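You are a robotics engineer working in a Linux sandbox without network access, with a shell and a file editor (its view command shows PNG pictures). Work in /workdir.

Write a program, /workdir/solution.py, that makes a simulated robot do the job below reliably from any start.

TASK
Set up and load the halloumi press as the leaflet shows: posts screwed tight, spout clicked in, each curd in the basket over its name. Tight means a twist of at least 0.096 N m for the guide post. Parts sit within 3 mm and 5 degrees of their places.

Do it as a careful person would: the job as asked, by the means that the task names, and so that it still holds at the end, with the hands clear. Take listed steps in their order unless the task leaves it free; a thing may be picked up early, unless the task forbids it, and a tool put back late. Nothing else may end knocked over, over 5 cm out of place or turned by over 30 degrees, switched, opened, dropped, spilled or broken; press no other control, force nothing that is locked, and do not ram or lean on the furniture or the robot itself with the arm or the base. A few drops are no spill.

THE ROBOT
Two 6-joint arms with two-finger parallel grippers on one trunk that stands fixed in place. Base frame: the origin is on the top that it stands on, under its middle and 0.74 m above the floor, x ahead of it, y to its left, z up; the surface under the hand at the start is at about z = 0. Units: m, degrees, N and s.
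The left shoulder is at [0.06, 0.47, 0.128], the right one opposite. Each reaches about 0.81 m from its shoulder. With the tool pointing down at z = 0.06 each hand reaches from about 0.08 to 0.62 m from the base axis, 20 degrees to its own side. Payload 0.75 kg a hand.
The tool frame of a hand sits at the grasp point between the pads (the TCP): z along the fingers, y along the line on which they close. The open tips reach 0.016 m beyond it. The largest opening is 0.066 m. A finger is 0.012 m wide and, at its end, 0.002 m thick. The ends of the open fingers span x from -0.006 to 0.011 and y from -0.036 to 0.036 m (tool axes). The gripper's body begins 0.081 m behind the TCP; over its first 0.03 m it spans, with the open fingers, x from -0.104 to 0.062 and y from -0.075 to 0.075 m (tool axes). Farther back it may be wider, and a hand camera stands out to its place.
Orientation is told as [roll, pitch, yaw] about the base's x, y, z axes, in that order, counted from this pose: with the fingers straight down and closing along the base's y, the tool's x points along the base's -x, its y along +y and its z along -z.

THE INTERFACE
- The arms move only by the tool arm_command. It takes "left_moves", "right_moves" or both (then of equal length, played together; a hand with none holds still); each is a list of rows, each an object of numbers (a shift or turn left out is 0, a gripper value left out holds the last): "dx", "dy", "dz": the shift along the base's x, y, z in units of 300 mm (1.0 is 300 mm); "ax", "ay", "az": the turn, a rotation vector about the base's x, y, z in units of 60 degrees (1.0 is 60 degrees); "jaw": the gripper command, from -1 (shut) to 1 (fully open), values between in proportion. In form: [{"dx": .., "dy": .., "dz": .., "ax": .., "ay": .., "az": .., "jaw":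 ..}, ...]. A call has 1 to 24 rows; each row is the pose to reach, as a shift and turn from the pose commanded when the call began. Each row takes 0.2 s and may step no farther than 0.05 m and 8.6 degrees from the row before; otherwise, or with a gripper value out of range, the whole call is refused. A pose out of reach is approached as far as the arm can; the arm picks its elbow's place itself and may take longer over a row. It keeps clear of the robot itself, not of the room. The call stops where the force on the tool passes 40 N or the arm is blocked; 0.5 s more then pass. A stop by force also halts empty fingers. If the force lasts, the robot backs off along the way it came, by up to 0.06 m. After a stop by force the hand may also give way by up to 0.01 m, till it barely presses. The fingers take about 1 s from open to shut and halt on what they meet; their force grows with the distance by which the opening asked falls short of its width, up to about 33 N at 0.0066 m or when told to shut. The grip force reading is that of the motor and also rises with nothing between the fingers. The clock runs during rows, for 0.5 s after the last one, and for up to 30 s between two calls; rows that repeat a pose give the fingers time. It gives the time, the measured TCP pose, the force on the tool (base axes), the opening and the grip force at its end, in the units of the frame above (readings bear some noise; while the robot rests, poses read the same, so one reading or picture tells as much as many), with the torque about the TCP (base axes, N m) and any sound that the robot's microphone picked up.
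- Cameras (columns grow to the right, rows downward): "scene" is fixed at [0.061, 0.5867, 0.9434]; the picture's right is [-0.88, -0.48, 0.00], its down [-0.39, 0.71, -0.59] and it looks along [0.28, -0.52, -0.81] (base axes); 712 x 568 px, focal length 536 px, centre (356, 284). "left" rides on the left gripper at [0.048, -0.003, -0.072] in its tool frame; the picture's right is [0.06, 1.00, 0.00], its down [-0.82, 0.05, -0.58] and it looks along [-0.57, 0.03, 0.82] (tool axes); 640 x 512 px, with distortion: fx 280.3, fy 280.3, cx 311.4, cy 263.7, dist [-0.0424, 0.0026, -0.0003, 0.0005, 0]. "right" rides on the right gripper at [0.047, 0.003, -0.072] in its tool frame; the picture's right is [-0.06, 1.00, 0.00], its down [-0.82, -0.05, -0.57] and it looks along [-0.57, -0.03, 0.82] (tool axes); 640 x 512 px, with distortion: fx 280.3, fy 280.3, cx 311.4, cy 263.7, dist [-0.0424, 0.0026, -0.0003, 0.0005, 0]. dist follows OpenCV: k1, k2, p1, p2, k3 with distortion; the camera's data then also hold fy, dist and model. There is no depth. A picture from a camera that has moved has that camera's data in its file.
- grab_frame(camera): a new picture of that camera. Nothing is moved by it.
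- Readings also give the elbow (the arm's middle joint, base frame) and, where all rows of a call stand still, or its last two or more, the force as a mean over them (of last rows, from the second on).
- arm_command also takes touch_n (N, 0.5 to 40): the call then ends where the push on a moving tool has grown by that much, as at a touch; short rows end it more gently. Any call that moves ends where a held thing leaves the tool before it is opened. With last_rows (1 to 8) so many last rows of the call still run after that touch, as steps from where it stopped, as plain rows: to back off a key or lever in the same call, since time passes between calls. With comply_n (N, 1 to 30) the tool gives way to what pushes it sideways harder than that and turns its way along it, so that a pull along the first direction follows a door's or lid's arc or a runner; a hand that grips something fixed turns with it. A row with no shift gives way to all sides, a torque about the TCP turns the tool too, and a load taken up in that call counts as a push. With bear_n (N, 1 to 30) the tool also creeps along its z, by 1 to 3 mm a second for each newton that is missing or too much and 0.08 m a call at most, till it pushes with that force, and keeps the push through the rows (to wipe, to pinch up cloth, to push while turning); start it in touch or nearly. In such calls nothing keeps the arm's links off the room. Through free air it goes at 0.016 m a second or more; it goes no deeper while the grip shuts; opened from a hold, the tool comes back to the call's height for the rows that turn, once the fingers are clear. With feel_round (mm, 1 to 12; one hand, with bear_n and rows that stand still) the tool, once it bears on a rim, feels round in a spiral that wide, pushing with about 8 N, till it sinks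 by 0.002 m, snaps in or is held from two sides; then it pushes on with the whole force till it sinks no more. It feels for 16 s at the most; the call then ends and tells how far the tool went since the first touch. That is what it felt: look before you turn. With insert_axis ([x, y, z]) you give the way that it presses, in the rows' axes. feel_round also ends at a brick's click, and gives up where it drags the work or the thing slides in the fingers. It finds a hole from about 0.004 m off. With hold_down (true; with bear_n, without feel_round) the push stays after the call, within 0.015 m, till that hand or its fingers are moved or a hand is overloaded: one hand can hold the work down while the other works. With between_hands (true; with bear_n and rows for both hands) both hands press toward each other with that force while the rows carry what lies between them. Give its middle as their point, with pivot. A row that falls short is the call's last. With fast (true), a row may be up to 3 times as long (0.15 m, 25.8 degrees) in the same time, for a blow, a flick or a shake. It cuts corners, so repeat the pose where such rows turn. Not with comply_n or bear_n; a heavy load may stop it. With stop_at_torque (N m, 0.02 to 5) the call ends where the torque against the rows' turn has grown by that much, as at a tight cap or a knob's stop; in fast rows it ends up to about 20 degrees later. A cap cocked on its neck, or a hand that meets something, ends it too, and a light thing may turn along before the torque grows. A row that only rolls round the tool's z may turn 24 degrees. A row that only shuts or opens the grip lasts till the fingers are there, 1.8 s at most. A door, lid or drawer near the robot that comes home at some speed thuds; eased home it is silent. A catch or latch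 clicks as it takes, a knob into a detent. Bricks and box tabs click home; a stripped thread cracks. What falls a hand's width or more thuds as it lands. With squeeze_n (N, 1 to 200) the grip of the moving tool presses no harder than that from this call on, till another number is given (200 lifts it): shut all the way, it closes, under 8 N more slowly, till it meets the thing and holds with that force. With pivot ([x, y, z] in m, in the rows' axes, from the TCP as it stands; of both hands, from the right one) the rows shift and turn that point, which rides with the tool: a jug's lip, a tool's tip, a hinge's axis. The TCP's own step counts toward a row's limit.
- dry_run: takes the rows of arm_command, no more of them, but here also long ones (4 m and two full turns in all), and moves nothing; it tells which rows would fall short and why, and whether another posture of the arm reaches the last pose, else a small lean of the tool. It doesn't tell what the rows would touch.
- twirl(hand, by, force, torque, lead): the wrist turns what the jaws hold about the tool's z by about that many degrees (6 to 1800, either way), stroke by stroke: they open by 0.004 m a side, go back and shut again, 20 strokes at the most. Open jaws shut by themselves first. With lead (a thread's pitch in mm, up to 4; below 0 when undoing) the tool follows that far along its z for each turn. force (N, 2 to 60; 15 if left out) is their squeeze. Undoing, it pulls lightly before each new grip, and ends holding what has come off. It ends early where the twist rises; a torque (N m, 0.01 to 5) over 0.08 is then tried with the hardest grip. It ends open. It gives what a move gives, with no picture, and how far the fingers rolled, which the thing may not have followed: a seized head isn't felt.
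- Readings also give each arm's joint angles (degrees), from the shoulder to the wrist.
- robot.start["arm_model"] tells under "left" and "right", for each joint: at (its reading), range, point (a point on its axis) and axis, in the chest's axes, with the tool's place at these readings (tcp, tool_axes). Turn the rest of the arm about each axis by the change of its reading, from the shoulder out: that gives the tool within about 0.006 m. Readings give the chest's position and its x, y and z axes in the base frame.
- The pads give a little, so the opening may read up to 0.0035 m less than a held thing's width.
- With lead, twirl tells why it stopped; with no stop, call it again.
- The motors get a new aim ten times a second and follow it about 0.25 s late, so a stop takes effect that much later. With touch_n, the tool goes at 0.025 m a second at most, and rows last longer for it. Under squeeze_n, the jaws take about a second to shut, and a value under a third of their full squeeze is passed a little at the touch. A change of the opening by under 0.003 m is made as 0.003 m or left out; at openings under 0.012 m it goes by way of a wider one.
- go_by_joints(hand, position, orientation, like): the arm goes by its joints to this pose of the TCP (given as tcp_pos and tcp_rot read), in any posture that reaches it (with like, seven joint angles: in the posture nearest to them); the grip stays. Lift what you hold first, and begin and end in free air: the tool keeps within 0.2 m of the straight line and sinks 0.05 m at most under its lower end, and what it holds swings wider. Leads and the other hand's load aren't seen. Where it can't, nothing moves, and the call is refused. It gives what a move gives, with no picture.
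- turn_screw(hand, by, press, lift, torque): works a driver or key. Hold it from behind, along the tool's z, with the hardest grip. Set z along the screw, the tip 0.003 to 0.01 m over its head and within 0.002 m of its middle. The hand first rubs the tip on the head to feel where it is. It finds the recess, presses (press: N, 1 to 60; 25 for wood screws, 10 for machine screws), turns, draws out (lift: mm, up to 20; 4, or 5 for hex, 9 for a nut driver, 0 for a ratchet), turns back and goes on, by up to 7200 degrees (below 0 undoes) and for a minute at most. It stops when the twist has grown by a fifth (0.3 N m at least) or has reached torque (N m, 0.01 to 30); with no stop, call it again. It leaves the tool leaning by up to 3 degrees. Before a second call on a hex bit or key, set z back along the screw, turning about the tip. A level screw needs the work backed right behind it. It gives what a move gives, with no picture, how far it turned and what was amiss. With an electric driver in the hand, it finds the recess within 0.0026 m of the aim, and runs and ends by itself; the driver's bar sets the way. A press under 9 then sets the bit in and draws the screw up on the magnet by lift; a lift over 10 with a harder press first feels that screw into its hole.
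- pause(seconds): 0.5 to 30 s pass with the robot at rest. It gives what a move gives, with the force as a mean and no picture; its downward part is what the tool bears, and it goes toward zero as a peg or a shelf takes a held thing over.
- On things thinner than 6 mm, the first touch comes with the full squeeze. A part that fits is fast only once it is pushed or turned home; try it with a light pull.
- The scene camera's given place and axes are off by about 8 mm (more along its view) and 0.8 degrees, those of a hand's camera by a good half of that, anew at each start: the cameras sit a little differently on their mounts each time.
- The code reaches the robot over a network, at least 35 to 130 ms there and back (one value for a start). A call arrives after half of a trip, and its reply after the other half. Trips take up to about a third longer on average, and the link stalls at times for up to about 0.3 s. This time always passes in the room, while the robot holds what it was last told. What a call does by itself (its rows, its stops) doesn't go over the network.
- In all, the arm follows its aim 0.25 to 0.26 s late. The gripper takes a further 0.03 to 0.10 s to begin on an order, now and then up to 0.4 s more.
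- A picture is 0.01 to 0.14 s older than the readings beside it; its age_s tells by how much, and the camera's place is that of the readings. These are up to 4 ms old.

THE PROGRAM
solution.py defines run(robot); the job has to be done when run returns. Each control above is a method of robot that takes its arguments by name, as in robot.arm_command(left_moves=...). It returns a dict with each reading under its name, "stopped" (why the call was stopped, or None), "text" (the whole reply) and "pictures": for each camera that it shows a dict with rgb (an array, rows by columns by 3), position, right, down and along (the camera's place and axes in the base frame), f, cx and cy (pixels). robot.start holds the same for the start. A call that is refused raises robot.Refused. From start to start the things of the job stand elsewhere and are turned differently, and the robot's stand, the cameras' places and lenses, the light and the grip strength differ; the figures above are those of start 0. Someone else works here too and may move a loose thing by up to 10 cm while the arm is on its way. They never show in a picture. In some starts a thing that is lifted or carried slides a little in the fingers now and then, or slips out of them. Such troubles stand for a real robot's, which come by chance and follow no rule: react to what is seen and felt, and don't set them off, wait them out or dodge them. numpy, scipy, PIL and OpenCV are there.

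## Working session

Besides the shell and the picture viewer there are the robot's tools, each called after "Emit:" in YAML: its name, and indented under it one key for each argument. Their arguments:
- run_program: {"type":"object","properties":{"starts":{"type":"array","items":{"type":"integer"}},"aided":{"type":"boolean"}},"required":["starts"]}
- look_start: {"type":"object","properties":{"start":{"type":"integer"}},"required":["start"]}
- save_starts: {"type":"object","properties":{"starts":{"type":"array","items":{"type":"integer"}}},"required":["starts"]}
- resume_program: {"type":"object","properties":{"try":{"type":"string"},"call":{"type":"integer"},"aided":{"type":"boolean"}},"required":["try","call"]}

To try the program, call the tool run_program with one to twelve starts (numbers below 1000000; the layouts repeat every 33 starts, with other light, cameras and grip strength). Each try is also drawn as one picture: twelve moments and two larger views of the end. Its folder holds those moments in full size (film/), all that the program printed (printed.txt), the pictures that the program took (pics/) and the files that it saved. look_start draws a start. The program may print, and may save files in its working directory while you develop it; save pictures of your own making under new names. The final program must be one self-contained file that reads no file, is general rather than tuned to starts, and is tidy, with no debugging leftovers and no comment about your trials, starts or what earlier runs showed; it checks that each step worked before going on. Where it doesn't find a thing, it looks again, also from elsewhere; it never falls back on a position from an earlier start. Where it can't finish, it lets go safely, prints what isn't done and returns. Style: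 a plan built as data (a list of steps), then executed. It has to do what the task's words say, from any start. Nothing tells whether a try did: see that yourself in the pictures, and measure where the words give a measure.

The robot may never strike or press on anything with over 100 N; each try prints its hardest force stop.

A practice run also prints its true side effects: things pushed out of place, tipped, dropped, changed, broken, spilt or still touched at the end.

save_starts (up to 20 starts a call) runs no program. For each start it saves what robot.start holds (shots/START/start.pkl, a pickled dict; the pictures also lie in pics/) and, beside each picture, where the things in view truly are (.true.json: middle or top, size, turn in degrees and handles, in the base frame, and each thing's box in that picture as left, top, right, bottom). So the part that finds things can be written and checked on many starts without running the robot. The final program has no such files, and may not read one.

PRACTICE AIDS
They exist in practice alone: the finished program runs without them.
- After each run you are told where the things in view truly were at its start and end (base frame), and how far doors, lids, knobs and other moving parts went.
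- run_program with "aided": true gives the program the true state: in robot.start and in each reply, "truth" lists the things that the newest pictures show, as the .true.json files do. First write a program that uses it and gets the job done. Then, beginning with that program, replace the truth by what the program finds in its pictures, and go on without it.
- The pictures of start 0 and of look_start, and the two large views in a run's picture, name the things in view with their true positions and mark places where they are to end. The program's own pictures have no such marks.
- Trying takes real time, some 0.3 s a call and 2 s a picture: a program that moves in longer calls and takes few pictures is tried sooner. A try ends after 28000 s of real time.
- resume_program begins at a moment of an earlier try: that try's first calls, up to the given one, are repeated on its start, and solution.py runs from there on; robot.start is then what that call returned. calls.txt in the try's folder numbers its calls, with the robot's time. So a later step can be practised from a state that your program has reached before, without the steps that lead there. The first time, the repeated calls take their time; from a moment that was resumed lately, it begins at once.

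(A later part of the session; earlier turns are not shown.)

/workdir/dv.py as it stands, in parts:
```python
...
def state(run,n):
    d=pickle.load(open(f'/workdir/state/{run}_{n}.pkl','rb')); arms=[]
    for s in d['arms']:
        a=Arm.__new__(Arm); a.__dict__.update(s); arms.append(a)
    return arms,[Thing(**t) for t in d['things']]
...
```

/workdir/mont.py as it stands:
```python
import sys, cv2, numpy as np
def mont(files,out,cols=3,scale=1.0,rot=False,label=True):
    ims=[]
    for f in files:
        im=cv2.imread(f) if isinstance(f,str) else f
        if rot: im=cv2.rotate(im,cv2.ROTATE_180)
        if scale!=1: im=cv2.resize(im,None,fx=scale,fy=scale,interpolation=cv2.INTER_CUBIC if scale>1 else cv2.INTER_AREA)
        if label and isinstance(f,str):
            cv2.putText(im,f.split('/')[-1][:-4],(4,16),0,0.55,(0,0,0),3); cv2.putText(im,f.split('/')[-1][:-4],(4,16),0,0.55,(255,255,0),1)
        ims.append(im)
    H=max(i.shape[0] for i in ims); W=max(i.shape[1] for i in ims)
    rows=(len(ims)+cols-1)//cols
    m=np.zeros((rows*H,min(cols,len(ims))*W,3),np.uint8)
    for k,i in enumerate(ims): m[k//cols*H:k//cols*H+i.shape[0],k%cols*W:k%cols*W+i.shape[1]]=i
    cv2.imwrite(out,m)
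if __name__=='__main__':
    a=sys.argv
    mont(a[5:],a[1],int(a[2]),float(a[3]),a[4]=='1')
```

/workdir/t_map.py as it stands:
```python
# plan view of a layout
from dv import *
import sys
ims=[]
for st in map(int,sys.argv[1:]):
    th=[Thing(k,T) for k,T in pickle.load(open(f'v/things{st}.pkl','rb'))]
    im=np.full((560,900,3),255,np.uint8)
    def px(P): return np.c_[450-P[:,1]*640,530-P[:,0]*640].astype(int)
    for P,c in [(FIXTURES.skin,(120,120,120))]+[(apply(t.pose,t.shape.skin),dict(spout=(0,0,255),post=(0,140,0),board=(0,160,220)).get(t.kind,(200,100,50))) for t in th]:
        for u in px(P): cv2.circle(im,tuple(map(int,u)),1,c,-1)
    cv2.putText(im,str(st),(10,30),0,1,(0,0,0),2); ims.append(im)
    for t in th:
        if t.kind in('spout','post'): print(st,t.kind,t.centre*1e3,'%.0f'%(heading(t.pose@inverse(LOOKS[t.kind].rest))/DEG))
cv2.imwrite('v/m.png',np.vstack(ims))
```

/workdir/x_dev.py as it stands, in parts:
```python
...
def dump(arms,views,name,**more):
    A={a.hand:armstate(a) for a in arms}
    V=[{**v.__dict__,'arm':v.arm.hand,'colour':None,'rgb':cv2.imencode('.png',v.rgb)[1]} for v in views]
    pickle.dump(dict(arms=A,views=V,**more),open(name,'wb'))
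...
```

View /workdir/runs/030_start30/film.png

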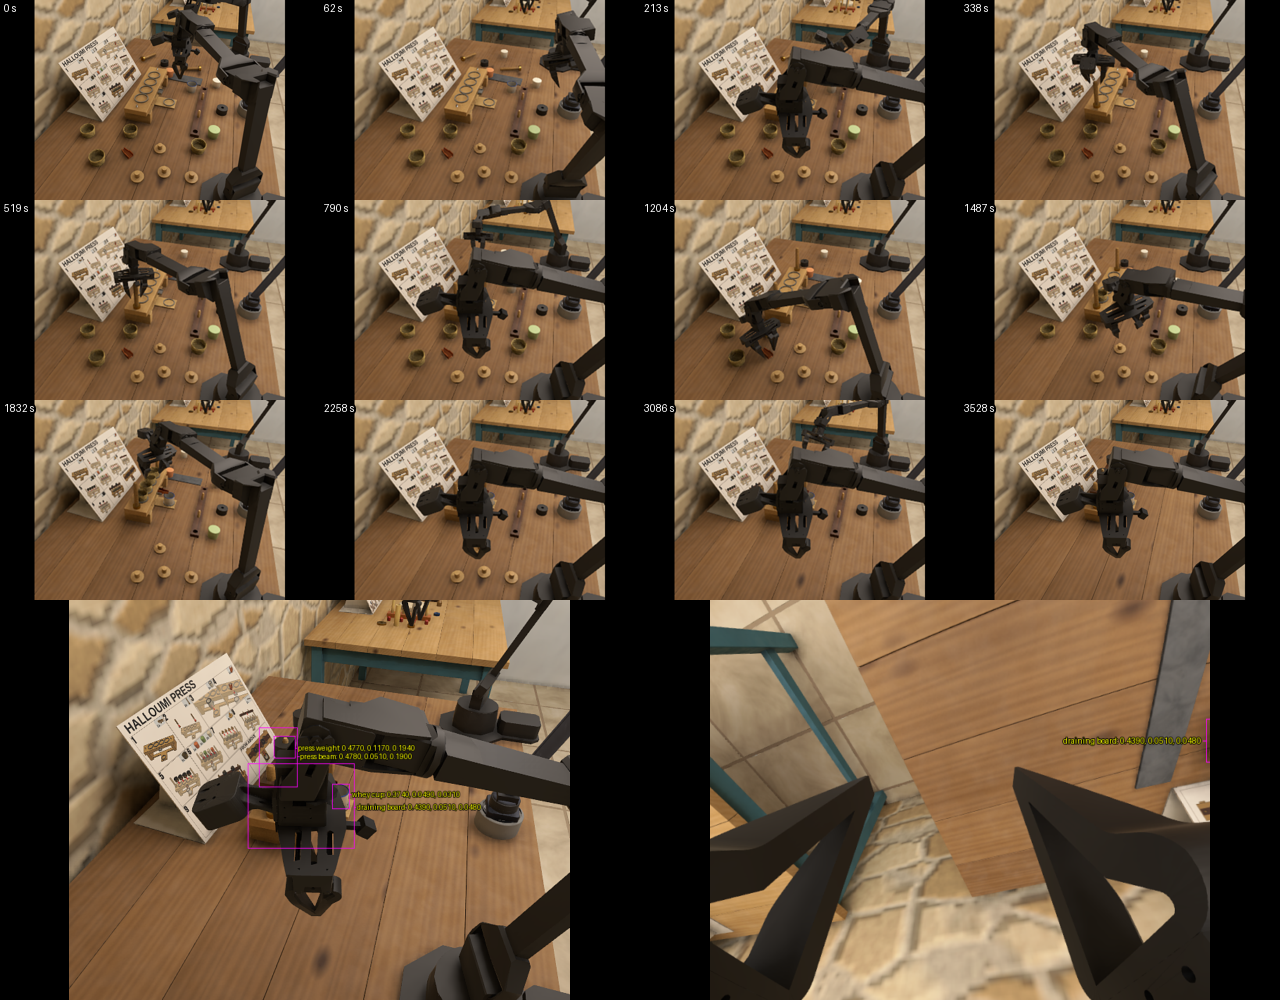

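```bash
cd /workdir && lg(){ awk -v a=$2 -v b=$3 '{n=substr($1,2)+0; if(n>=a&&n<=b)print}' runs/030_start$1/log.txt | awk '{$1=$1};1' | cut -c1-230; }; declare -f lg > lg.sh; sed -i 's/030_start\$1/$1/' lg.sh; cat lg.sh; echo; lg 22 412 560; echo ======; lg 26 441 708
```

```text
lg () 
{ 
    awk -v a=$2 -v b=$3 '{n=substr($1,2)+0; if(n>=a&&n<=b)print}' runs/$1/log.txt | awk '{$1=$1};1' | cut -c1-230
}

[418] sight spout found 0.81 moved [ 0.2 -0.4 1.5 -0. -0. -0.2]
[418] merit 1.03
[422] settle [ 0.6 -0.6 -0.3] -> [-0.8 -0.1 -0.1 0.1 0. 0.1] in 3
[423] sight spout found 0.81 moved [-0.3 -0.2 -0.1 0. -0. -0.1]
[423] merit 0.99
[425] settle [ 1.1 1.2 -0.7] -> [-0.7 0.1 0.3 -0.2 0.3 -0.1] in 1
[426] grip w 23.2 f 23.3 F [10.9 -2. 0.1] M [0.08, 0.07, -0.01]
[428] fit_in_hand spout found 0.78 moved [ 0.3 0.4 -0. -0.3 1.2 -1.7]
[433] fit_in_hand spout found 0.75 moved [ 0.3 0.3 -0.2 0. 0. 0.1]
[433] aim board found 0.78 moved [ 0.3 1.1 -0.2 0.1 0.1 -0.1]
[438] settle [ -0.7 0.8 -13.5] -> [ 0.3 -0.5 1.1 -0. 0. 0.2] in 5
[442] lower to 10: 6.3 lateral [ 0.1 -1. -0.2 -1.1 -0.2 -0.4 0.3 -0.9] z [-0.6 0.9 -0.1 3.2] rot [-0.7 0.3 -0.4] w 23.0 f 22.8 F [ 2.5 -6.6 -0.9] M [0.07, 0.09, 0.04]
[447] settle [ 0.3 -0.9 3.2] -> [ 0.3 0.1 0.7 -0.6 0.4 -0.5] in 5 trace [ 0.3 -1.4 1.1 -0.3 -0. -1.3 0. 0.7 1.5 -0.2 0.8 -0.7 0.3 0.1 0.7]
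[449] lower to 0: 5.6 lateral [1.3 0.2 0. 1.5] z [-0.7 -4.9] rot [-0.5 0.6 -0.3] w 23.0 f 23.0 F [-1.2 3.6 -0.5] M [0.09, -0.06, -0.04]
[451] fit_in_hand spout found 0.77 moved [-0. 0.2 -0.6 0.1 0. 0.3]
[451] aim board found 0.77 moved [ 0.3 1.3 0.1 0.1 0.1 -0.1]
[457] settle [ 2.7 1.7 -12.7] -> [ 0.2 0.3 -0.8 0.2 0.1 0.3] in 6 trace [-0.1 0.4 -0.9 0. -0.7 1.9 0.4 -0.5 2.1 0.5 -0.6 2. 0.2 0.3 -0.8]
[461] lower to 10: 10.1 lateral [-0.6 -0.5 0.3 0.5 0.1 -0.2 -0.2 -0.1] z [ 0.4 2.7 1.7 -0.6] rot [-0.3 0.4 -0.2] w 23.0 f 23.2 F [-1.9 6.6 -1.4] M [0.02, 0.0, -0.08]
[461] settle [-0.2 -0.1 -0.6] -> [-0.2 -0.1 -0.6 -0.3 0.4 -0.2] in 0
[466] lower to 0: 1.7 lateral [-0.1 -1. 0.3 -0.4 0.4 0.1 0.5 0.2 0.7 0.1] z [ 0.8 0.2 -1.6 -3.6 -5.7] rot [-0.2 0.9 -0.6] w 23.0 f 22.9 F [ 1.5 -5.8 2.2] M [0.19, 0.03, 0.03]
[467] press -10 [ 0.3 -0.5 0.1 -0.1 -0.1 -0.1] w 23.0 f 22.9 F [-1.5 3.1 6.7] M [0.05, -0.03, 0.04]
[468] press -15 [-0. 0.1 0.6 0.1 0.2 -0.2] w 23.0 f 22.8 F [ 2.5 -7. 9.9] M [0.12, 0.1, 0.06]
[469] press -20 [ 0. -0.1 0.6 -0.1 -0.1 0. ] w 23.0 f 22.7 F [-3.4 7.8 11.7] M [-0.18, -0.03, -0.04]
[470] press -25 [ 0.2 -0.3 0.7 -0.2 0.2 0.2] w 23.0 f 22.8 F [-0.7 2.2 14.6] M [0.09, -0.19, -0.01]
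[471] press -30 [ 0. -0.1 0.8 -0. -0.2 -0.2] w 23.0 f 23.5 F [-0.1 -0.1 18.5] M [-0.01, -0.06, 0.04]
[472] press -35 [ 0.1 -0.2 0.8 0. 0.1 0.1] w 23.0 f 23.2 F [-4.3 9.3 21. ] M [-0.07, -0.39, -0.13]
[473] press -40 [ 0.1 -0.2 1.1 0.4 -0.1 -0.7] w 23.0 f 22.8 F [ 2.2 -7.9 27.1] M [-0.23, 0.04, -0.01]
[474] press -45 [ 0.1 -0.2 1. 0.2 0.1 -0.6] w 23.0 f 23.6 F [-6.2 14.4 27.7] M [-0.34, -0.39, -0.16]
[475] press -50 [-0.1 -0.4 1.2 0.6 -0.8 -0.5] w 23.0 f 22.6 F [-0.7 -0.5 33.2] M [-0.31, 0.07, 0.01]
[475] TROUBLE step 3 the spout doesn't click in
[475] -- free_hands
[475] -- set_down spout
[482] fit_in_hand spout found 0.74 moved [-0.4 -0.4 0.7 0.2 0.2 0.1]
[483] settle [ 2.7 -0.2 -6.1] -> [ 0.1 0.1 -0.6 0.1 0.1 0.1] in 1
[487] lower to 0: 1.2 lateral [-0.4 -0.1 -1. 0.6 -1.1 0.5 -1.5 0.6] z [-1.1 -1.2 -3.2 -5.2] rot [0.5 0. 0.3] w 23.0 f 23.0 F [-9.3 2.3 -0.4] M [-0.05, -0.09, 0.03]
[490] -- locate_board
[502] locate_board board found 0.77 moved [ 0.3 -0.4 0.5 -0.1 0.1 0.3]
[502] locate_board board found 0.77 moved [ 0.2 0.1 0.5 -0.1 0.1 0. ]
[502] spout [617.9 213.5 10.4] left tilt 48/48 pinch [12. 0. 13.] cost 11.5 -> [450.7 -51.2 66.5] final
[509] sight spout found 0.84 moved [ 1.1 1.7 0.3 0. 0. -0.8]
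[509] merit 1.05
[511] settle [-1. 0.1 -3.3] -> [-0.6 0.1 0.7 0.1 -0. 0.1] in 1
[512] sight spout found 0.77 moved [ 0.1 -0.9 -0.9 0. -0. -0.1]
[512] merit 0.92
[514] settle [-0.6 -0. -2.6] -> [ 0.5 -0.1 0. 0.2 0.1 0.1] in 1
[515] grip w 23.0 f 22.7 F [0. 0.6 1.1] M [0.08, -0.01, 0.0]
[517] fit_in_hand spout found 0.78 moved [ 0.2 0.1 0.2 0.1 2.6 -0. ]
[522] fit_in_hand spout found 0.78 moved [ 0.6 0.7 -0.1 0. -0.1 -0. ]
[522] aim board found 0.80 moved [ 0.5 1.7 -0. 0.1 0.1 -0.3]
[524] settle [-0.4 -0.8 -7.8] -> [-0. -0.3 -0.4 0.2 0.4 0.1] in 2
[528] lower to 10: 8.5 lateral [-0.4 0.9 -0.1 0.2 0. 1.2 0.4 -0.5] z [-1.7 -0.3 0.5 1. ] rot [-0.3 0.5 -0.5] w 23.0 f 22.8 F [-2.3 8.7 -2.6] M [-0.06, 0.01, 0.01]
[536] settle [ 0.4 -0.5 1. ] -> [ 0.3 0.6 -0.1 -0. 0.8 -0.1] in 8 trace [-0.1 0.7 0.4 0.8 -0.6 0.3 0.1 -0.6 0.6 0.6 0.1 3.3 -0.1 0.2 2.3 0.8 -0.8 1. 0. -0.9 -1.9 0.3 0.6 -0.1]
[541] lower to 0: 1.5 lateral [ 0.6 -0.6 0.6 0.2 0.7 0.4 1.5 0.2 1.4 0.2] z [-0.3 -3.1 -4.5 -3.7 -5.5] rot [-0.5 0.7 -0.4] w 23.0 f 23.1 F [-5.4 11.8 0.6] M [0.08, -0.06, -0.1]
[542] press -10 [-0. 0. 0.5 -0.3 0. 0.2] w 23.0 f 23.1 F [-2.9 6.2 6.4] M [0.01, -0.07, -0.13]
[543] press -15 [-0. -0.1 0.8 -0.1 0.1 0.1] w 23.0 f 23.5 F [ 3.4 -8.3 10.1] M [0.06, 0.04, 0.09]
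[544] press -20 [-0.1 -0.1 1. -0.1 0.2 -0.1] w 23.0 f 23.1 F [ 3.1 -6.5 14.5] M [0.11, -0.01, 0.06]
[545] press -25 [-0.1 -0.3 0.9 0.3 -0.4 -0.2] w 23.0 f 23.2 F [ 0.8 -2.4 16.3] M [0.0, 0.0, 0.12]
[546] !! heard: snap
[546] press -30 [-0.2 -0.4 2.1 -0.3 0.1 0.1] w 23.0 f 22.6 F [ 2.9 -6.2 18.6] M [0.21, -0.29, 0.03]
[560] measure board found 0.73 moved [-0.2 0.4 0.1 -0. 0. -0.2]
[560] measure board found 0.81 moved [ 1.3 -0.1 -0.1 0. -0. -0.1]
[560] measure board found 0.85 moved [-0. 0.1 -0.1 0. -0. -0. ]
[560] measure spout found 0.83 moved [-0.3 -0.2 0.4 -0.6 0.3 -0. ]
[560] merit 0.91
[560] PLACE spout [ 0.3 0.2 0.4 0.5 -0.3 -0. ] misfit 0.16 board [500.8 -47.9] 3.69
[560] === STEP 4 basket friction [0.32, 0.25, 0.01, 0.08, 0.06, 0.0] [0.29, 0.24, 0.19, 0.02, 0.14, 0.02]
[560] SAVED
[560] basket [305.2 176.6 17.9] right tilt 40/40 pinch [-0. 0. 32.] cost 6.9 -> [494.4 50.9 86. ] final
======
[441] measure board found 0.71 moved [-0.4 -0.2 0. 0.1 -0. -0.2]
[441] measure board found 0.79 moved [ 0.6 -0.2 -0.6 0.1 -0.1 -0.2]
[441] measure board found 0.81 moved [-0.3 0.6 -0.3 0.1 -0. -0.2]
[441] measure cup found 1.00 moved [-0.7 0.2 -0.4 0. -0.2 -0. ]
[441] merit 1.20
[441] PLACE cup [-0.7 0.1 -0.4 0.1 -0.2 -0. ] misfit 0.22 board [459.9 43.4] -2.41
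[441] === STEP 3 spout friction [0.25, 0.23, 0.22, 0.05, 0.16, 0.03] [0.23, 0.27, 0.17, 0.07, 0.15, 0.14]
[441] SAVED
[441] spout [178.4 -28.4 8. ] left tilt 0/0 pinch [12. 0. 13.] cost 7.4 -> [409.4 45.5 66.5] final
[445] sight spout found 0.94 moved [ 1.1 -1.8 -1.1 0. 0. 1.8]
[445] merit 1.10
[446] settle [ 0.2 0.2 -0.7] -> [ 0.2 0.2 -0.7 0.1 -0.1 0.1] in 0
[447] sight spout found 0.94 moved [ 0.1 0. -0.8 -0. -0. 0.2]
[447] merit 1.07
[449] settle [-0.6 -0.7 -3.3] -> [-0.3 0.2 -0.1 -0. -0.1 -0.2] in 1
[450] grip w 22.8 f 33.1 F [-2. 3.2 0.1] M [-0.01, 0.07, -0.01]
[452] fit_in_hand spout found 0.90 moved [ 0.1 0.8 -0.2 -0.2 -0.1 0.2]
[455] fit_in_hand spout found 0.87 moved [ 0.5 0.3 -0.2 -0.1 -0.1 0.1]
[455] aim board found 0.89 moved [-0.2 -1. -0.3 0. -0.1 -0.2]
[459] settle [ 3.5 -1.5 -10. ] -> [ 0.1 -0.1 -0.1 -0.1 -0.2 0. ] in 4
[464] lower to 10: 7.3 lateral [ 0. 0.1 -0.5 1. -0.5 0.1 -0.2 1.1 -0. -0.5] z [ 1.4 -1.1 -1. -0.8 0.2] rot [-0.5 -0.1 0. ] w 22.8 f 33.2 F [-3.6 4.2 -2.9] M [-0.01, -0.03, -0.07]
[465] settle [-0.3 -0.5 2.2] -> [ 0.5 0.1 0.1 -0.2 -0.1 0. ] in 1
[468] lower to 0: 4.9 lateral [-0.3 0.2 -0.6 1.5 0.5 0. ] z [ 0.1 -3.8 -4.9] rot [-0. 0.4 -0. ] w 22.8 f 33.0 F [-8.8 11.5 -3. ] M [-0.13, -0.01, 0.05]
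[470] fit_in_hand spout found 0.90 moved [ 0. -0.1 -0. -0. -0.2 -0.1]
[470] aim board found 0.90 moved [-0.2 -1. -0.2 0.1 -0.1 -0.1]
[472] settle [ -0.3 0.7 -14. ] -> [ 0.1 -0.4 -0.4 0.1 -0. 0. ] in 2
[477] lower to 10: 6.4 lateral [-0.1 0.1 0. -0.4 1. -1.6 0.7 -0.8 0.6 -0.8] z [-4.3 1.5 1.1 -1.9 1.1] rot [-0.6 -0.3 0. ] w 22.8 f 33.0 F [-3.9 5.1 -2.7] M [0.0, -0.06, -0.07]
[484] settle [ 0.4 -0.8 3.1] -> [-0.1 -0.8 -0. -0.6 -0.1 -0.1] in 7 trace [ 0.7 -0.2 0.5 -0.1 0.7 0. 0.7 -0.6 -0.1 0.8 -0.5 -0.1 0.5 -0.7 1.1 -0.7 1.5 -1.9 -0.1 -0.8 -0. ]
[487] lower to 0: 5.1 lateral [-1.1 2.1 -0.7 1.3 -0.6 1.5] z [ 0.3 -3.6 -5.1] rot [ 0.3 0.7 -0.1] w 22.8 f 32.9 F [-0.7 0.7 0.3] M [0.1, -0.02, -0.04]
[489] fit_in_hand spout found 0.88 moved [-0.2 0.1 -0.1 -0. -0.1 -0.1]
[489] aim board found 0.88 moved [-0.3 -1.1 -0.3 0.1 -0.1 -0.1]
[495] settle [ -0.4 0. -16.2] -> [ 0. 0.7 1.4 -0.3 -0. -0.1] in 6 trace [ 0.3 0.5 0.3 -1.1 0.1 -3.6 0.4 0.3 2.9 -0.8 0.9 -2.5 0. 0.7 1.4]
[499] lower to 10: 7.7 lateral [ 0.5 -0.9 1.1 0.6 -0.7 0.1 0.3 -0.3] z [ 0.4 -0.9 -0.2 1.8] rot [-0.6 0.2 -0.1] w 22.8 f 33.3 F [ 0.9 0.1 -1.6] M [0.03, 0.06, -0.04]
[505] settle [ 0.3 -0.3 1.8] -> [-0.4 -0. 1.3 -0.8 0.1 -0. ] in 6 trace [ 0.8 -0.6 -0.1 -1.3 1. 0.5 -0.7 0.7 -2.3 -0.2 0.5 -1.3 0.1 -1.1 -1.4 -0.4 -0. 1.3]
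[507] lower to 0: 5.4 lateral [-0.3 1.7 -0.5 2.4] z [-1. -5.2] rot [0.7 0.7 0. ] w 22.8 f 33.1 F [ 5.9 -8.1 4.1] M [0.15, 0.03, 0.07]
[509] fit_in_hand spout found 0.89 moved [ 0.4 -0.1 -0.1 0. -0.1 -0.1]
[509] aim board found 0.89 moved [-0.1 -1.2 -0.2 0. -0.1 -0.1]
[512] settle [ 0.4 2.7 -14.4] -> [ 0.1 -0.3 1. -0.1 0.2 -0.4] in 3
[515] lower to 10: 8.5 lateral [-0. -0.1 0.3 -0.5 0.2 0.1] z [2.3 3.1 3.1] rot [-0.5 0.1 -0. ] w 22.8 f 33.1 F [-1. 0.2 -1.4] M [-0.02, -0.1, 0.05]
[519] settle [0.4 0. 1. ] -> [-0.3 0.2 0.6 -0.8 0.1 -0.2] in 4
[522] lower to 0: 5.3 lateral [-1.1 2.1 0. 2.3 0.1 2.1] z [-0.6 -4.3 -5.3] rot [-0.2 0.2 0.2] w 22.8 f 33.1 F [-1.4 1.2 -0.1] M [-0.12, 0.01, -0.07]
[524] fit_in_hand spout found 0.89 moved [-0.4 0.1 -0.1 -0. -0.1 -0. ]
[524] aim board found 0.91 moved [-0.4 -0.9 -0.2 0. -0.1 -0.2]
[525] settle [-0.2 -0.7 -9.8] -> [-0. -0.1 -0.4 0. 0.1 -0. ] in 1
[530] lower to 10: 8.3 lateral [-0.4 1.2 -0.2 0.2 -0.7 1.7 -0.2 -0.4 -0.6 1.7] z [-0. 1.3 -0.4 -1. -0.8] rot [ 0.1 0.5 -0.1] w 22.8 f 32.9 F [ 7.8 -9.6 0.8] M [0.09, 0.02, -0.05]
[537] settle [-0.8 1.7 1.2] -> [-0.3 0.5 0.7 -0.4 0.2 -0.1] in 7 trace [-0.5 0.8 -1.6 -0.9 1.4 0.1 -0.9 1.1 -2.6 -0.8 1.3 -2.7 -1.6 1.6 -2.7 -0.6 1.2 -0.2 -0.3 0.5 0.7]
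[539] lower to 0: 5.8 lateral [-0.9 1.6 -0.8 2.1] z [-0.8 -4.9] rot [0.2 0.8 0.3] w 22.8 f 33.3 F [ 4.1 -5.5 2.6] M [0.11, 0.01, 0.0]
[541] fit_in_hand spout found 0.88 moved [ 0. -0.1 0.2 -0. -0.1 -0.1]
[541] aim board found 0.87 moved [-0.5 -1. -0.4 0. -0.1 -0.2]
[543] settle [ 3.9 0.3 -12.5] -> [-0.2 0. -0.2 -0.3 -0.1 -0.1] in 2
[548] lower to 10: 7.8 lateral [-0.2 -0. -0.3 0. -0.5 1.4 -0.2 0. 0.6 0.8] z [-1.7 -2.4 0.9 -1.4 -0.3] rot [-0.2 0.2 -0.2] w 22.8 f 33.3 F [ 7.5 -9.4 0.8] M [0.1, -0.01, 0.0]
[552] settle [0.4 0.8 1.7] -> [ 0.4 -0.1 -0.8 -0.4 0.4 0.1] in 4
[555] lower to 0: 5.3 lateral [0.1 0.2 0.6 1.5 0.8 1.6] z [-0.5 -3. -5.3] rot [-0.5 -0.1 0.1] w 22.8 f 33.2 F [ 2.7 -3.2 4.7] M [-0.02, 0.22, -0.06]
[556] TROUBLE step 3 the spout doesn't go down into its place
[556] -- free_hands
[556] -- set_down spout
[559] fit_in_hand spout found 0.89 moved [-0.3 0. -0. -0.1 -0. -0.1]
[560] settle [ 1.9 1.6 -10.5] -> [ 0.8 -1. 0.9 -0.2 0.1 -0.1] in 1
[561] lower to 0: 0.4 lateral [0.1 1.1] z [0.7] rot [-0.2 0.3 -0.1] w 22.8 f 33.2 F [ 0.2 -1.5 -0.8] M [0.03, 0.08, -0.05]
[564] -- locate_board
[576] locate_board board found 0.61 moved [-0. -0.9 -0.1 0.1 -0. -0.1]
[576] locate_board board found 0.67 moved [0.5 2.3 1. 0. 0. 0. ]
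[576] spout [179.4 -31.4 6.4] left tilt 0/0 pinch [12. 0. 13.] cost 7.4 -> [409.8 47.2 66.5] final
[584] sight spout found 0.94 moved [-0.2 -1.1 0.4 -0. 0. -0.1]
[584] merit 1.09
[585] settle [-0.3 0. -0.3] -> [-0.3 0. -0.3 -0.2 -0. 0. ] in 0
[586] sight spout found 0.93 moved [ 0.2 0.1 -0.9 -0. -0. 0.2]
[586] merit 1.05
[588] settle [-0. -0.5 -1.7] -> [ 0.6 0.4 -0.4 -0. -0.1 0.1] in 1
[589] grip w 22.8 f 33.2 F [-0.5 4.4 -0.6] M [-0.1, 0.05, 0.04]
[591] fit_in_hand spout found 0.92 moved [-0.2 0.9 -0.4 -0. -0.1 0.1]
[594] fit_in_hand spout found 0.87 moved [ 0.7 0.1 0.1 0. -0.1 0.2]
[594] aim board found 0.86 moved [-0.5 -2.9 -0.3 0. -0.1 -0.1]
[595] settle [ -0.3 -3.8 -11.9] -> [-0.4 0.3 0.4 -0.1 0.1 -0. ] in 1
[599] lower to 10: 8.3 lateral [ 0.1 0.3 0.2 -0. 1.1 0.1 0. 1. ] z [ 0.9 -1.1 0.9 1.2] rot [-0.1 0.2 0.1] w 22.8 f 33.6 F [ 6.5 -7.6 0.1] M [0.07, -0.02, -0.07]
[603] settle [0. 1. 1.2] -> [ 0.1 0. 0.2 -0.3 0.3 -0.1] in 4
[606] lower to 0: 5.3 lateral [-0.3 -0.2 -0.6 1.6 -0.2 1.8] z [-0.1 -4. -5.3] rot [-0.2 -0.1 0.2] w 22.8 f 33.1 F [-1.3 2.6 -1.3] M [0.08, -0.02, -0.06]
[608] fit_in_hand spout found 0.86 moved [-0.3 -0.2 -0.2 0. -0.2 -0. ]
[608] aim board found 0.93 moved [-0.9 -2.8 0. 0. -0.1 -0. ]
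[618] BALK left it is held up q [-52.2 40.3 50.4 0.6 89.5 130.1] tcp [392. 45.7 111.9] w 22.8 f 33.1 F [ 7.1 -8. 1.8] M [0.08, 0.03, -0.03]
[618] settle [ 1. 0.9 -14.8] -> [-0.5 0.2 4. -0.3 -0.2 -0.1] in 10 trace [ 0.1 -0.7 1.5 -0.5 1.5 0.1 -0.1 -0.9 -0. 0.1 -0.7 -1.4 -0.7 0.8 -2. -0.1 1. -1.6 -0.7 1.6 -0.6 -0. -0.4 2.7]
[618] TROUBLE step 3 the left arm was stopped: it is held up
[618] -- free_hands
[618] -- set_down spout
[622] fit_in_hand spout found 0.91 moved [-0.2 0.2 0.3 -0.1 -0.1 -0.1]
[623] settle [ -0.4 1.5 -11. ] -> [-0.2 -0.8 0.8 -0.2 0.1 -0.2] in 1
[626] lower to 0: 0.6 lateral [ 0.1 -0.8 0.1 -0.8 -0.5 0.8] z [-0.7 -0.9 -2.6] rot [-0.4 0.2 -0. ] w 22.8 f 33.1 F [ 1.7 -4.2 -0.5] M [0.02, 0.08, -0.03]
[629] -- locate_board
[643] locate_board board found 0.78 moved [-0.9 -1.9 0.5 0. 0. -0.1]
[643] locate_board board found 0.78 moved [ 0.1 -0.1 0.5 0. 0. -0. ]
[643] spout [179.9 -33. 6.3] left tilt 1/0 pinch [12. 0. 13.] cost 8.6 -> [408.8 45.3 66.5] final
[652] sight spout found 0.96 moved [-2.2 0.7 -0.6 0. 0. -0. ]
[652] merit 1.25
[653] settle [-0.3 -0.4 -1.1] -> [-0.3 -0.4 -1.1 -0. -0. -0.1] in 0
[654] sight spout found 0.93 moved [-0.1 -0. 0.3 0. 0. -0.1]
[654] merit 1.18
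[655] settle [ 0.1 -0.8 -1.1] -> [ 0.1 -0.8 -1.1 -0.1 -0. 0.3] in 0
[656] grip w 23.0 f 33.1 F [ 1.5 -4.1 -0.2] M [0.09, 0.06, 0.05]
[658] fit_in_hand spout found 0.89 moved [ 0.2 0.2 0.4 0. -0.1 -0.5]
[661] fit_in_hand spout found 0.91 moved [-0.4 0.1 -0.3 -0.1 0.1 -0.2]
[661] aim board found 0.81 moved [ 0.9 0.6 -1. 0. -0. 0. ]
[665] settle [ 2. 0.6 -10.7] -> [-0.1 0. -0.5 0.1 0.5 0. ] in 4
[669] lower to 10: 6.5 lateral [-0.3 -0.5 0.2 -0.3 -0.1 0.5 -0.1 -0. ] z [-1.7 -0.4 0.7 3. ] rot [-1. 0. -0.1] w 22.8 f 33.2 F [-3.8 5.1 -3. ] M [-0.03, -0.09, 0.0]
[672] settle [-0.1 -0. 3. ] -> [ 0. -0.3 -0.8 -0.7 -0.6 0.1] in 3
[675] lower to 0: 6.2 lateral [-0.3 1.6 0.2 0.9 0.6 1.1] z [-1.5 -3.9 -6.2] rot [-0.5 -0.2 -0. ] w 22.8 f 33.0 F [-9.3 10.6 -3.4] M [-0.12, 0.0, -0.06]
[677] fit_in_hand spout found 0.92 moved [ 0.1 0. -0.4 -0. 0.1 0. ]
[677] aim board found 0.78 moved [ 0.5 0.5 -0.6 0. -0. 0. ]
[679] settle [ 0.2 0.8 -12.9] -> [ 0.1 0.1 0.1 -0. 0. -0. ] in 2
[684] lower to 10: 8.1 lateral [-0.6 -0.6 -0.5 1.6 -0.6 0.7 -0.3 0.1 -0.4 0.2] z [-1. 0.2 -1.1 -3.7 -0.6] rot [-0.8 -0.1 0. ] w 22.8 f 33.5 F [ 3.1 -4.4 -0.3] M [0.1, 0.01, -0.01]
[685] settle [-0.6 0.2 1.4] -> [ 0. 0.4 -0.5 -0.6 -0.2 0. ] in 1
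[689] lower to 0: 2.6 lateral [-0.4 2. -0.2 0.1 0.4 0.2 0.6 0.1] z [-0.4 -3. -2.6 -4.6] rot [-0.6 0.4 -0.1] w 22.8 f 33.1 F [ 2.5 -2.6 3. ] M [0.19, 0.1, -0.04]
[690] press -10 [-0. -0.3 0.1 -0.1 0. -0. ] w 22.8 f 32.9 F [0. 0.4 4.2] M [-0.01, 0.12, -0.03]
[691] press -15 [ 0. -0.3 0.1 -0.1 -0.2 -0.1] w 22.8 f 32.8 F [-6.5 8.7 5.2] M [-0.14, -0.05, 0.03]
[692] press -20 [ 0. -0.2 0.1 -0.1 -0.2 0. ] w 22.8 f 33.0 F [-6.4 8.3 9. ] M [-0.08, -0.03, -0.06]
[693] press -25 [ 0.1 -0.3 0.3 0.1 -0.1 0.2] w 22.8 f 33.1 F [-0.9 0.5 14.4] M [0.03, 0.01, -0.03]
[694] !! heard: snap
[694] press -30 [ 0.1 -0.5 2.5 -0.4 -0.3 -0.3] w 22.8 f 33.1 F [-2.4 3.9 16.3] M [-0.1, -0.01, -0.03]
[708] measure board found 0.62 moved [ 0.5 -0.7 -0.5 0.1 -0.1 0.2]
[708] measure board found 0.82 moved [ 0. -0.1 -0.6 0.1 -0.1 -0.1]
[708] measure board found 0.75 moved [ 0. 2.3 1.2 0.1 -0. -0.2]
[708] measure spout found 0.79 moved [-0.5 0.1 -0.1 -0.2 0.7 -0.3]
[708] merit 0.84
[708] PLACE spout [ 0.5 -0.1 -0.1 0.2 -0.7 -0.3] misfit 0.14 board [460.1 42.6] -2.45
[708] === STEP 4 basket friction [0.32, 0.27, 0.27, 0.06, 0.19, 0.0] [0.28, 0.27, 0.13, 0.09, 0.19, 0.08]
[708] SAVED
[708] basket [331.2 493.7 17.9] left tilt 8/8 pinch [ 0. 0. 32.] cost 5.0 -> [464.3 141.5 86. ] final
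```

```bash
cd /workdir && . ./lg.sh; lg 030_start29 1257 1300 | grep -v "measure\|merit"; echo ...; lg 030_start29 1410 1480 | grep -v "measure\|merit"; echo =====; lg 030_start25 1352 1680 | grep -v "measure\|merit\|locate_board\|sight" | cut -c1-170
```

```text
[1257] PLACE follower [-0. 0.9 -0.4 -0.1 -0.2 -0. ] misfit 0.34 board [412.4 -3.9] -0.31
[1257] beam [ 93.9 -24.1 27.5] right tilt 24/24 pinch [ 0. 66. 38.] cost 8.1 -> [412.4 -3.9 163.7] final
[1260] sight beam found 0.93 moved [ 0.5 1.1 -1.1 -0. -0. 0. ]
[1262] settle [-0.5 0.6 1.2] -> [-0.1 0.6 -0.2 0.3 0.1 0.1] in 1
[1263] sight beam found 0.94 moved [ 0.3 0.1 0.1 -0. -0. 0. ]
[1265] settle [ 1.5 -0.1 -2.2] -> [0.1 0. 0.3 0.1 0.3 0.1] in 1
[1266] grip w 11.2 f 29.6 F [-1.5 2.7 -0.6] M [-0.09, -0.06, -0.14]
[1268] fit_in_hand beam found 0.94 moved [ 0.1 0.2 -0.5 -0. -0. 0. ]
[1271] fit_in_hand beam found 0.90 moved [-0.2 0.4 -0.2 0.1 0. -0. ]
[1271] aim board found 0.90 moved [ 0. 0.8 -0.8 0. 0. 0. ]
[1281] BALK right it is held up q [49.2 19.4 61.4 -1.7 75. 4.4] tcp [413. -69.4 256.8] w 11.2 f 29.3 F [3.6 3.7 1. ] M [-0.11, 0.12, 0.07]
[1281] settle [ -2.4 1.1 -11.6] -> [ 0.7 0.8 -0.4 -0.2 -0.1 -0. ] in 10 trace [ 1.9 0.8 0.6 0.4 -0.8 -0.5 -0.6 -1.4 -0.8 -1. -0.1 -0.1 0.8 1. 2.5 0.4 1.2 1.9 1.1 1.8 1.5 0.7 0.7 -0.3]
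[1281] TROUBLE step 16 the right arm was stopped: it is held up
[1281] -- free_hands
[1281] -- set_down beam
[1286] fit_in_hand beam found 0.98 moved [ 0.5 -0. -0.1 0.1 0.2 -0.2]
[1287] settle [ -1.8 -0. -10.7] -> [-1.3 0.3 0.6 0.2 0. 0.2] in 1
[1291] lower to 0: 1.5 lateral [ 0.2 -1.5 0.3 -2.1 0.6 -2.5 0.8 -4.2] z [-0.2 -1.1 -3.1 -5.5] rot [-0.9 0.3 -0.3] w 11.2 f 30.0 F [0.7 0.2 2.4] M [0.11, -0.02, 0.15]
[1294] -- locate_board
...
[1410] PLACE beam [-0.4 -0.2 -1.1 0. -0.5 -0.2] misfit 0.37 board [411.9 -3.6] -0.26
[1410] === STEP 17 weight friction [0.33, 0.25, 0.11, 0.08, 0.22, 0.0] [0.21, 0.33, 0.27, 0.09, 0.08, 0.05]
[1410] SAVED
[1410] weight [ 290.8 -376.8 14.9] right tilt 40/40 pinch [-0. 0. 22.] cost 7.3 -> [412.2 62.4 179.7] final
[1416] sight weight found 0.98 moved [-0.4 0.7 0.1 -0. 0. -0. ]
[1418] settle [0.4 1. 0.7] -> [-0.1 -0. 0.1 -0.2 -0.1 -0.2] in 1
[1419] sight weight found 0.98 moved [ 0.3 -0.3 -0.2 -0. 0. -0. ]
[1421] settle [-0.4 -1.9 -0.7] -> [-0.1 0.4 -0.9 0.4 0.1 0.3] in 1
[1422] grip w 49.8 f 29.8 F [-2.4 -3.2 -0.1] M [0.12, -0.01, 0.13]
[1424] fit_in_hand weight found 0.99 moved [-0.1 0.2 -0.1 0.1 -0. -0.1]
[1429] fit_in_hand weight found 1.00 moved [-0.9 -0. 0.6 -0. 0.1 0. ]
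[1429] aim board found 0.82 moved [ 0.7 0.5 -0.4 0. -0. -0.2]
[1439] BALK right it is held up q [55.8 32.2 47.8 2.6 59.1 -4.3] tcp [411.5 60.6 251.3] w 49.8 f 30.5 F [-6.3 -8.9 -8.8] M [0.07, -0.11, -0.06]
[1439] settle [-0.1 -0.8 -8.6] -> [ 0.5 0.4 -0.4 -0.6 0.2 -0.2] in 10 trace [ 0.3 -1.1 -0.2 0.7 0.8 0.6 0.2 -1.1 2.5 0.4 1.3 -0.3 0.1 0.4 3.6 0.9 0.3 3.3 0. 1.2 2.7 -0.3 0.3 0.4]
[1439] TROUBLE step 17 the right arm was stopped: it is held up
[1439] -- free_hands
[1439] -- set_down weight
[1444] fit_in_hand weight found 1.00 moved [ 0.9 -0.1 -0.8 0. -0.1 -0. ]
[1445] settle [ -0.6 -1.6 -11.2] -> [ 0.9 1.2 -0. 0.4 0. 0.1] in 1
[1448] lower to 0: 0.3 lateral [-0.5 -0.1 0. -0.3 -1.6 -1.1] z [-0.4 -0.8 -2.3] rot [0.1 0.6 0.1] w 49.8 f 29.7 F [1.1 2.8 0.1] M [-0.12, 0.23, -0.05]
[1451] -- locate_board
[1460] locate_board board found 0.73 moved [ 0.6 -0. -0.9 0. 0. 0.1]
[1460] locate_board board found 0.73 moved [ 0.1 -0. -0.9 0. 0. -0. ]
[1460] weight [ 292.1 -375.2 15.1] right tilt 48/48 pinch [ 0. 0. 22.] cost 7.5 -> [412.5 62.4 179.7] final
[1466] sight weight found 0.98 moved [ 0.1 -1.7 -0.3 0. 0. -0. ]
[1468] settle [ 1.3 -0.9 1.8] -> [ 0.3 0.3 -0.8 0.5 0.4 0.1] in 1
[1469] sight weight found 0.99 moved [ 0. 0.2 0. 0. 0. -0. ]
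[1471] settle [-1.2 -0. -1. ] -> [ 0.2 -0.2 0.2 -0. -0.4 -0.3] in 1
[1472] grip w 48.1 f 30.5 F [-0.8 -0.1 -0.6] M [-0.03, -0.12, -0.13]
[1474] fit_in_hand weight found 0.99 moved [ 0.2 0.1 0. -0.3 -0.1 0.3]
[1480] fit_in_hand weight found 0.97 moved [-0. 0.2 -0.3 -0.1 0.1 0.1]
[1480] aim board found 0.86 moved [ 0.1 0.1 -0.4 0. -0. -0.2]
=====
[1352] PLACE curd [-1.1 1.8 -1.3 0.1 -0.1 -0. ] misfit 0.81 board [493.4 47.9] 1.85
[1352] follower [621.1 388.5 15. ] left tilt 40/40 pinch [ 0. 0. 23.] cost 7.4 -> [496. -50.2 133.7] final
[1360] settle [0.2 0.5 0.2] -> [0.2 0.5 0.2 0.1 0.1 0.1] in 0
[1362] settle [ 0.4 -0.2 -0.8] -> [ 0.4 -0.2 -0.8 -0.1 -0.1 -0. ] in 0
[1363] grip w 16.7 f 17.5 F [ 2.1 -0.4 -0.2] M [0.06, 0.12, -0.02]
[1365] fit_in_hand follower found 0.82 moved [-0.6 0.5 0.7 -0. 0.1 0. ]
[1370] fit_in_hand follower found 0.83 moved [-0.3 0. 0.7 0.1 0.4 -0.1]
[1370] aim board found 0.83 moved [ 1. 0.8 -1.3 0. -0. 0.1]
[1375] settle [ -1.6 1.3 -13.7] -> [ 0. 0.2 -0.3 0.1 0.2 -0. ] in 5
[1376] lower to 0: 0.3 lateral [-0.2 0.7] z [1.] rot [-0.1 0. 0.1] w 16.7 f 17.2 F [ 6.8 -7. 1.4] M [0.18, 0.03, -0.05]
[1380] settle [-0.2 0.7 0.5] -> [ 0.5 -0.2 -0.8 -0.2 -0. -0. ] in 4
[1391] PLACE follower [-1.6 1.9 -1.3 0.2 0.1 -0. ] misfit 0.91 board [494.1 48.4] 2.11
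[1412] PLACE follower [-1.4 1.7 -0.9 0.1 -0.1 -0. ] misfit 0.79 board [493.7 48.6] 2.03
[1412] TROUBLE step 15 the follower doesn't sit in its place
[1412] -- free_hands
[1427] follower [495.8 -48.5 147.8] left tilt 48/48 pinch [-0. -0. 23.] cost 8.3 -> [496.7 -49.3 133.7] final
[1437] settle [-0.5 0.6 -1.6] -> [ 0.1 -0.6 0.8 -0.2 -0.1 -0.1] in 1
[1439] settle [ 0.7 -0.1 0.3] -> [ 0.7 -0.1 0.3 -0.2 -0.2 -0.1] in 0
[1440] grip w 17.0 f 18.2 F [ 0.6 -0.2 0.2] M [-0.08, -0.04, 0.02]
[1442] fit_in_hand follower found 0.81 moved [-1.5 0.6 1.5 0.1 1.1 -0.1]
[1445] fit_in_hand follower found 0.86 moved [-0.1 0.2 0.3 0.1 -0.1 -0.1]
[1445] aim board found 0.82 moved [ 0.3 0.1 -1.1 0. 0. 0.1]
[1447] settle [ 1.3 0.9 -12.6] -> [ 0.2 -0.1 -0.2 0.1 0. 0.1] in 2
[1449] lower to 0: -0.3 lateral [-0.3 1.1 -0.4 0.2] z [-3.4 0.3] rot [-0.1 -0.3 -0. ] w 17.0 f 17.2 F [ 2. -2.6 0.9] M [0.13, 0.1, 0.02]
[1449] settle [-0.4 0.2 0.8] -> [-0.4 0.2 0.8 -0.1 -0.3 -0. ] in 0
[1461] PLACE follower [-1.4 1.7 -1.5 0.1 0.1 -0. ] misfit 0.88 board [494.1 48.3] 2.00
[1477] PLACE follower [-1.2 1.8 -1.2 0.3 0.1 -0. ] misfit 0.84 board [493.7 48.3] 1.87
[1477] TROUBLE step 15 the follower doesn't sit in its place
[1477] -- free_hands
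[1492] follower [496.1 -48.5 147.5] left tilt 48/48 pinch [-0. -0. 23.] cost 8.3 -> [496.8 -49.5 133.7] final
[1503] settle [-1.1 0.4 -2.6] -> [-0.2 0.3 0.3 0.1 -0. 0.1] in 2
[1505] settle [ 0.7 -0.4 -0. ] -> [ 0.7 -0.4 -0. -0.1 -0.4 0.1] in 0
[1506] grip w 16.7 f 19.5 F [ 0. 1. -0.7] M [-0.1, -0.04, -0.04]
[1508] fit_in_hand follower found 0.83 moved [ 0.6 0.8 0.4 0.1 0.4 -0.1]
[1511] fit_in_hand follower found 0.83 moved [-0.4 0.1 0.2 -0. 0.1 0. ]
[1511] aim board found 0.80 moved [ 0.3 0.3 -1.3 0. 0. 0. ]
[1513] settle [ 1.8 0.2 -11.4] -> [ 0.4 -0.1 0.7 -0.2 -0.1 0.1] in 2
[1516] lower to 0: -0.4 lateral [-0.9 0.5 -0.4 -0.1 -0.8 0.7] z [-2.5 -1.9 -1.6] rot [-0.3 0. 0.2] w 16.7 f 19.0 F [ 3.9 -3.6 0.6] M [0.18, 0.05, -0.09]
[1517] settle [-0.8 0.7 0.9] -> [-0.5 -0.4 -0.5 -0.5 0. 0.1] in 1
[1529] PLACE follower [-0.7 2.3 -1.4 0.1 -0.1 -0. ] misfit 0.93 board [494.3 48.4] 2.03
[1549] PLACE follower [-0.6 2.4 -1.1 -0. -0.2 -0. ] misfit 0.92 board [493.4 48.8] 2.00
[1549] TROUBLE step 15 the follower doesn't sit in its place
[1549] -- free_hands
[1564] follower [496.4 -47.9 147.6] left tilt 48/48 pinch [-0. 0. 23.] cost 8.3 -> [496.5 -49.4 133.7] final
[1574] settle [-0.4 0.3 -2.3] -> [-0.3 -0.2 -0.5 -0.2 0. -0.1] in 1
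[1578] settle [ 1.3 1.7 -2.3] -> [-0.2 0.5 1.1 0.1 -0.1 -0.3] in 2
[1579] grip w 16.7 f 17.4 F [ 2. -2.2 0.2] M [-0.05, 0.04, 0.0]
[1581] fit_in_hand follower found 0.81 moved [-0.5 0.8 0.4 -0. 0.4 0. ]
[1583] fit_in_hand follower found 0.82 moved [-0.3 -0.1 0.3 0. 0.2 -0. ]
[1583] aim board found 0.81 moved [ 0.4 0.3 -1.2 0. 0. 0. ]
[1586] settle [ 0.7 -0.6 -8.3] -> [ 0.2 -0.1 -0.2 0.1 -0.1 -0.1] in 3
[1589] lower to 0: 0.0 lateral [-1.1 -0. 0.2 -0.7 -0. -0. ] z [-3.7 -1.2 -2. ] rot [-0.1 -0.2 -0.1] w 16.7 f 17.4 F [-3.7 4.5 -1.8] M [-0.1, -0.09, 0.01]
[1589] settle [-0. -0. 0.5] -> [-0. -0. 0.5 -0.1 -0.2 -0.1] in 0
[1600] PLACE follower [-0.8 3.2 -1.3 0.3 -0.3 0. ] misfit 1.17 board [494. 48.6] 2.04
[1622] PLACE follower [-0.6 3.2 -1.2 0.3 -0.1 0. ] misfit 1.15 board [493.4 49.5] 1.99
[1622] TROUBLE step 15 the follower doesn't sit in its place
[1622] -- free_hands
[1638] follower [496.5 -46.9 147.5] left tilt 48/48 pinch [-0. 0. 23.] cost 8.3 -> [496.7 -49.2 133.7] final
[1648] settle [-0.2 -1.3 0.3] -> [-0.4 -0. -1.1 0.3 0.3 0.1] in 1
[1652] settle [ 0.9 -0.4 -1.1] -> [-0.5 0.6 -1. 0.1 -0.1 -0.1] in 2
[1653] grip w 16.7 f 18.2 F [ 1. -1.7 -0.7] M [-0.09, -0.09, 0.02]
[1655] fit_in_hand follower found 0.85 moved [-0.5 0.6 0.1 0.1 0.2 -0.1]
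[1657] fit_in_hand follower found 0.83 moved [-0. 0.1 0.3 0. 0.1 -0. ]
[1657] aim board found 0.81 moved [ 0.3 0.2 -1.3 0. 0. 0. ]
[1659] settle [ -0.5 0.1 -11. ] -> [ 0.3 -0.1 -0. -0.1 -0.2 0.1] in 2
[1662] lower to 0: -1.1 lateral [-0.4 0.5 -0.7 0.6 -0.8 -0.4] z [-0.4 -1.6 -0.9] rot [-0.4 -0.5 -0.3] w 16.7 f 17.4 F [ 1.5 -2.6 0.5] M [0.14, 0.09, 0.0]
[1663] settle [-0.8 -0.4 1.6] -> [-0.2 -0.1 1. -0.5 -0.3 0.2] in 1
[1675] PLACE follower [-0.6 1.7 -1.4 0.1 -0.1 -0. ] misfit 0.75 board [494. 48.2] 1.99
[1675] === STEP 16 beam friction [0.3, 0.27, 0.19, 0.0, 0.05, 0.0] [0.2, 0.29, 0.13, 0.08, 0.02, 0.0]
[1675] SAVED
```

```bash
cd /workdir && cat > t_things.py <<'EOF'
from dv import *
import sys
for name in sys.argv[1:]:
    n=min(int(f[:-4].split('_')[-1]) for f in glob.glob(f'state/{name}_*.pkl'))
    th=state(name,n)[1]; st=int(name.split('start')[1])
    pickle.dump([(t.kind,t.pose) for t in th],open(f'v/things{st}.pkl','wb')); print(st,len(th),[t.kind for t in th if t.lost])
EOF
python3 t_things.py 030_start{22,23,25,26,27,29,30,31}; (python3 t_kin.py 12 13 14 15 16 17 18 19 20 21 24 28 32 > v/kin.txt 2>&1 &); python3 t_map.py 31 11 7 5
```

```text
22 22 []
23 22 []
25 22 []
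26 22 []
27 22 []
29 22 []
30 22 []
31 22 []
31 post [ 419.7  -361.78   11.75] -180
31 post [ 560.12 -129.28   11.63] 92
31 spout [148.02 -40.36   8.  ] 126
11 spout [282.75 423.78   8.  ] 156
11 post [ 442.49 -240.44   12.15] 150
11 post [567.24  27.3   12.5 ] -97
7 spout [434.   293.04   8.  ] -4
7 post [ 438.07 -327.83   11.95] 19
7 post [ 494.2  -416.91   11.57] 157
5 post [ 470.43 -395.16   12.61] -80
5 post [ 168.02 -329.88   12.13] 41
5 spout [118.22  12.5    8.  ] -98
```

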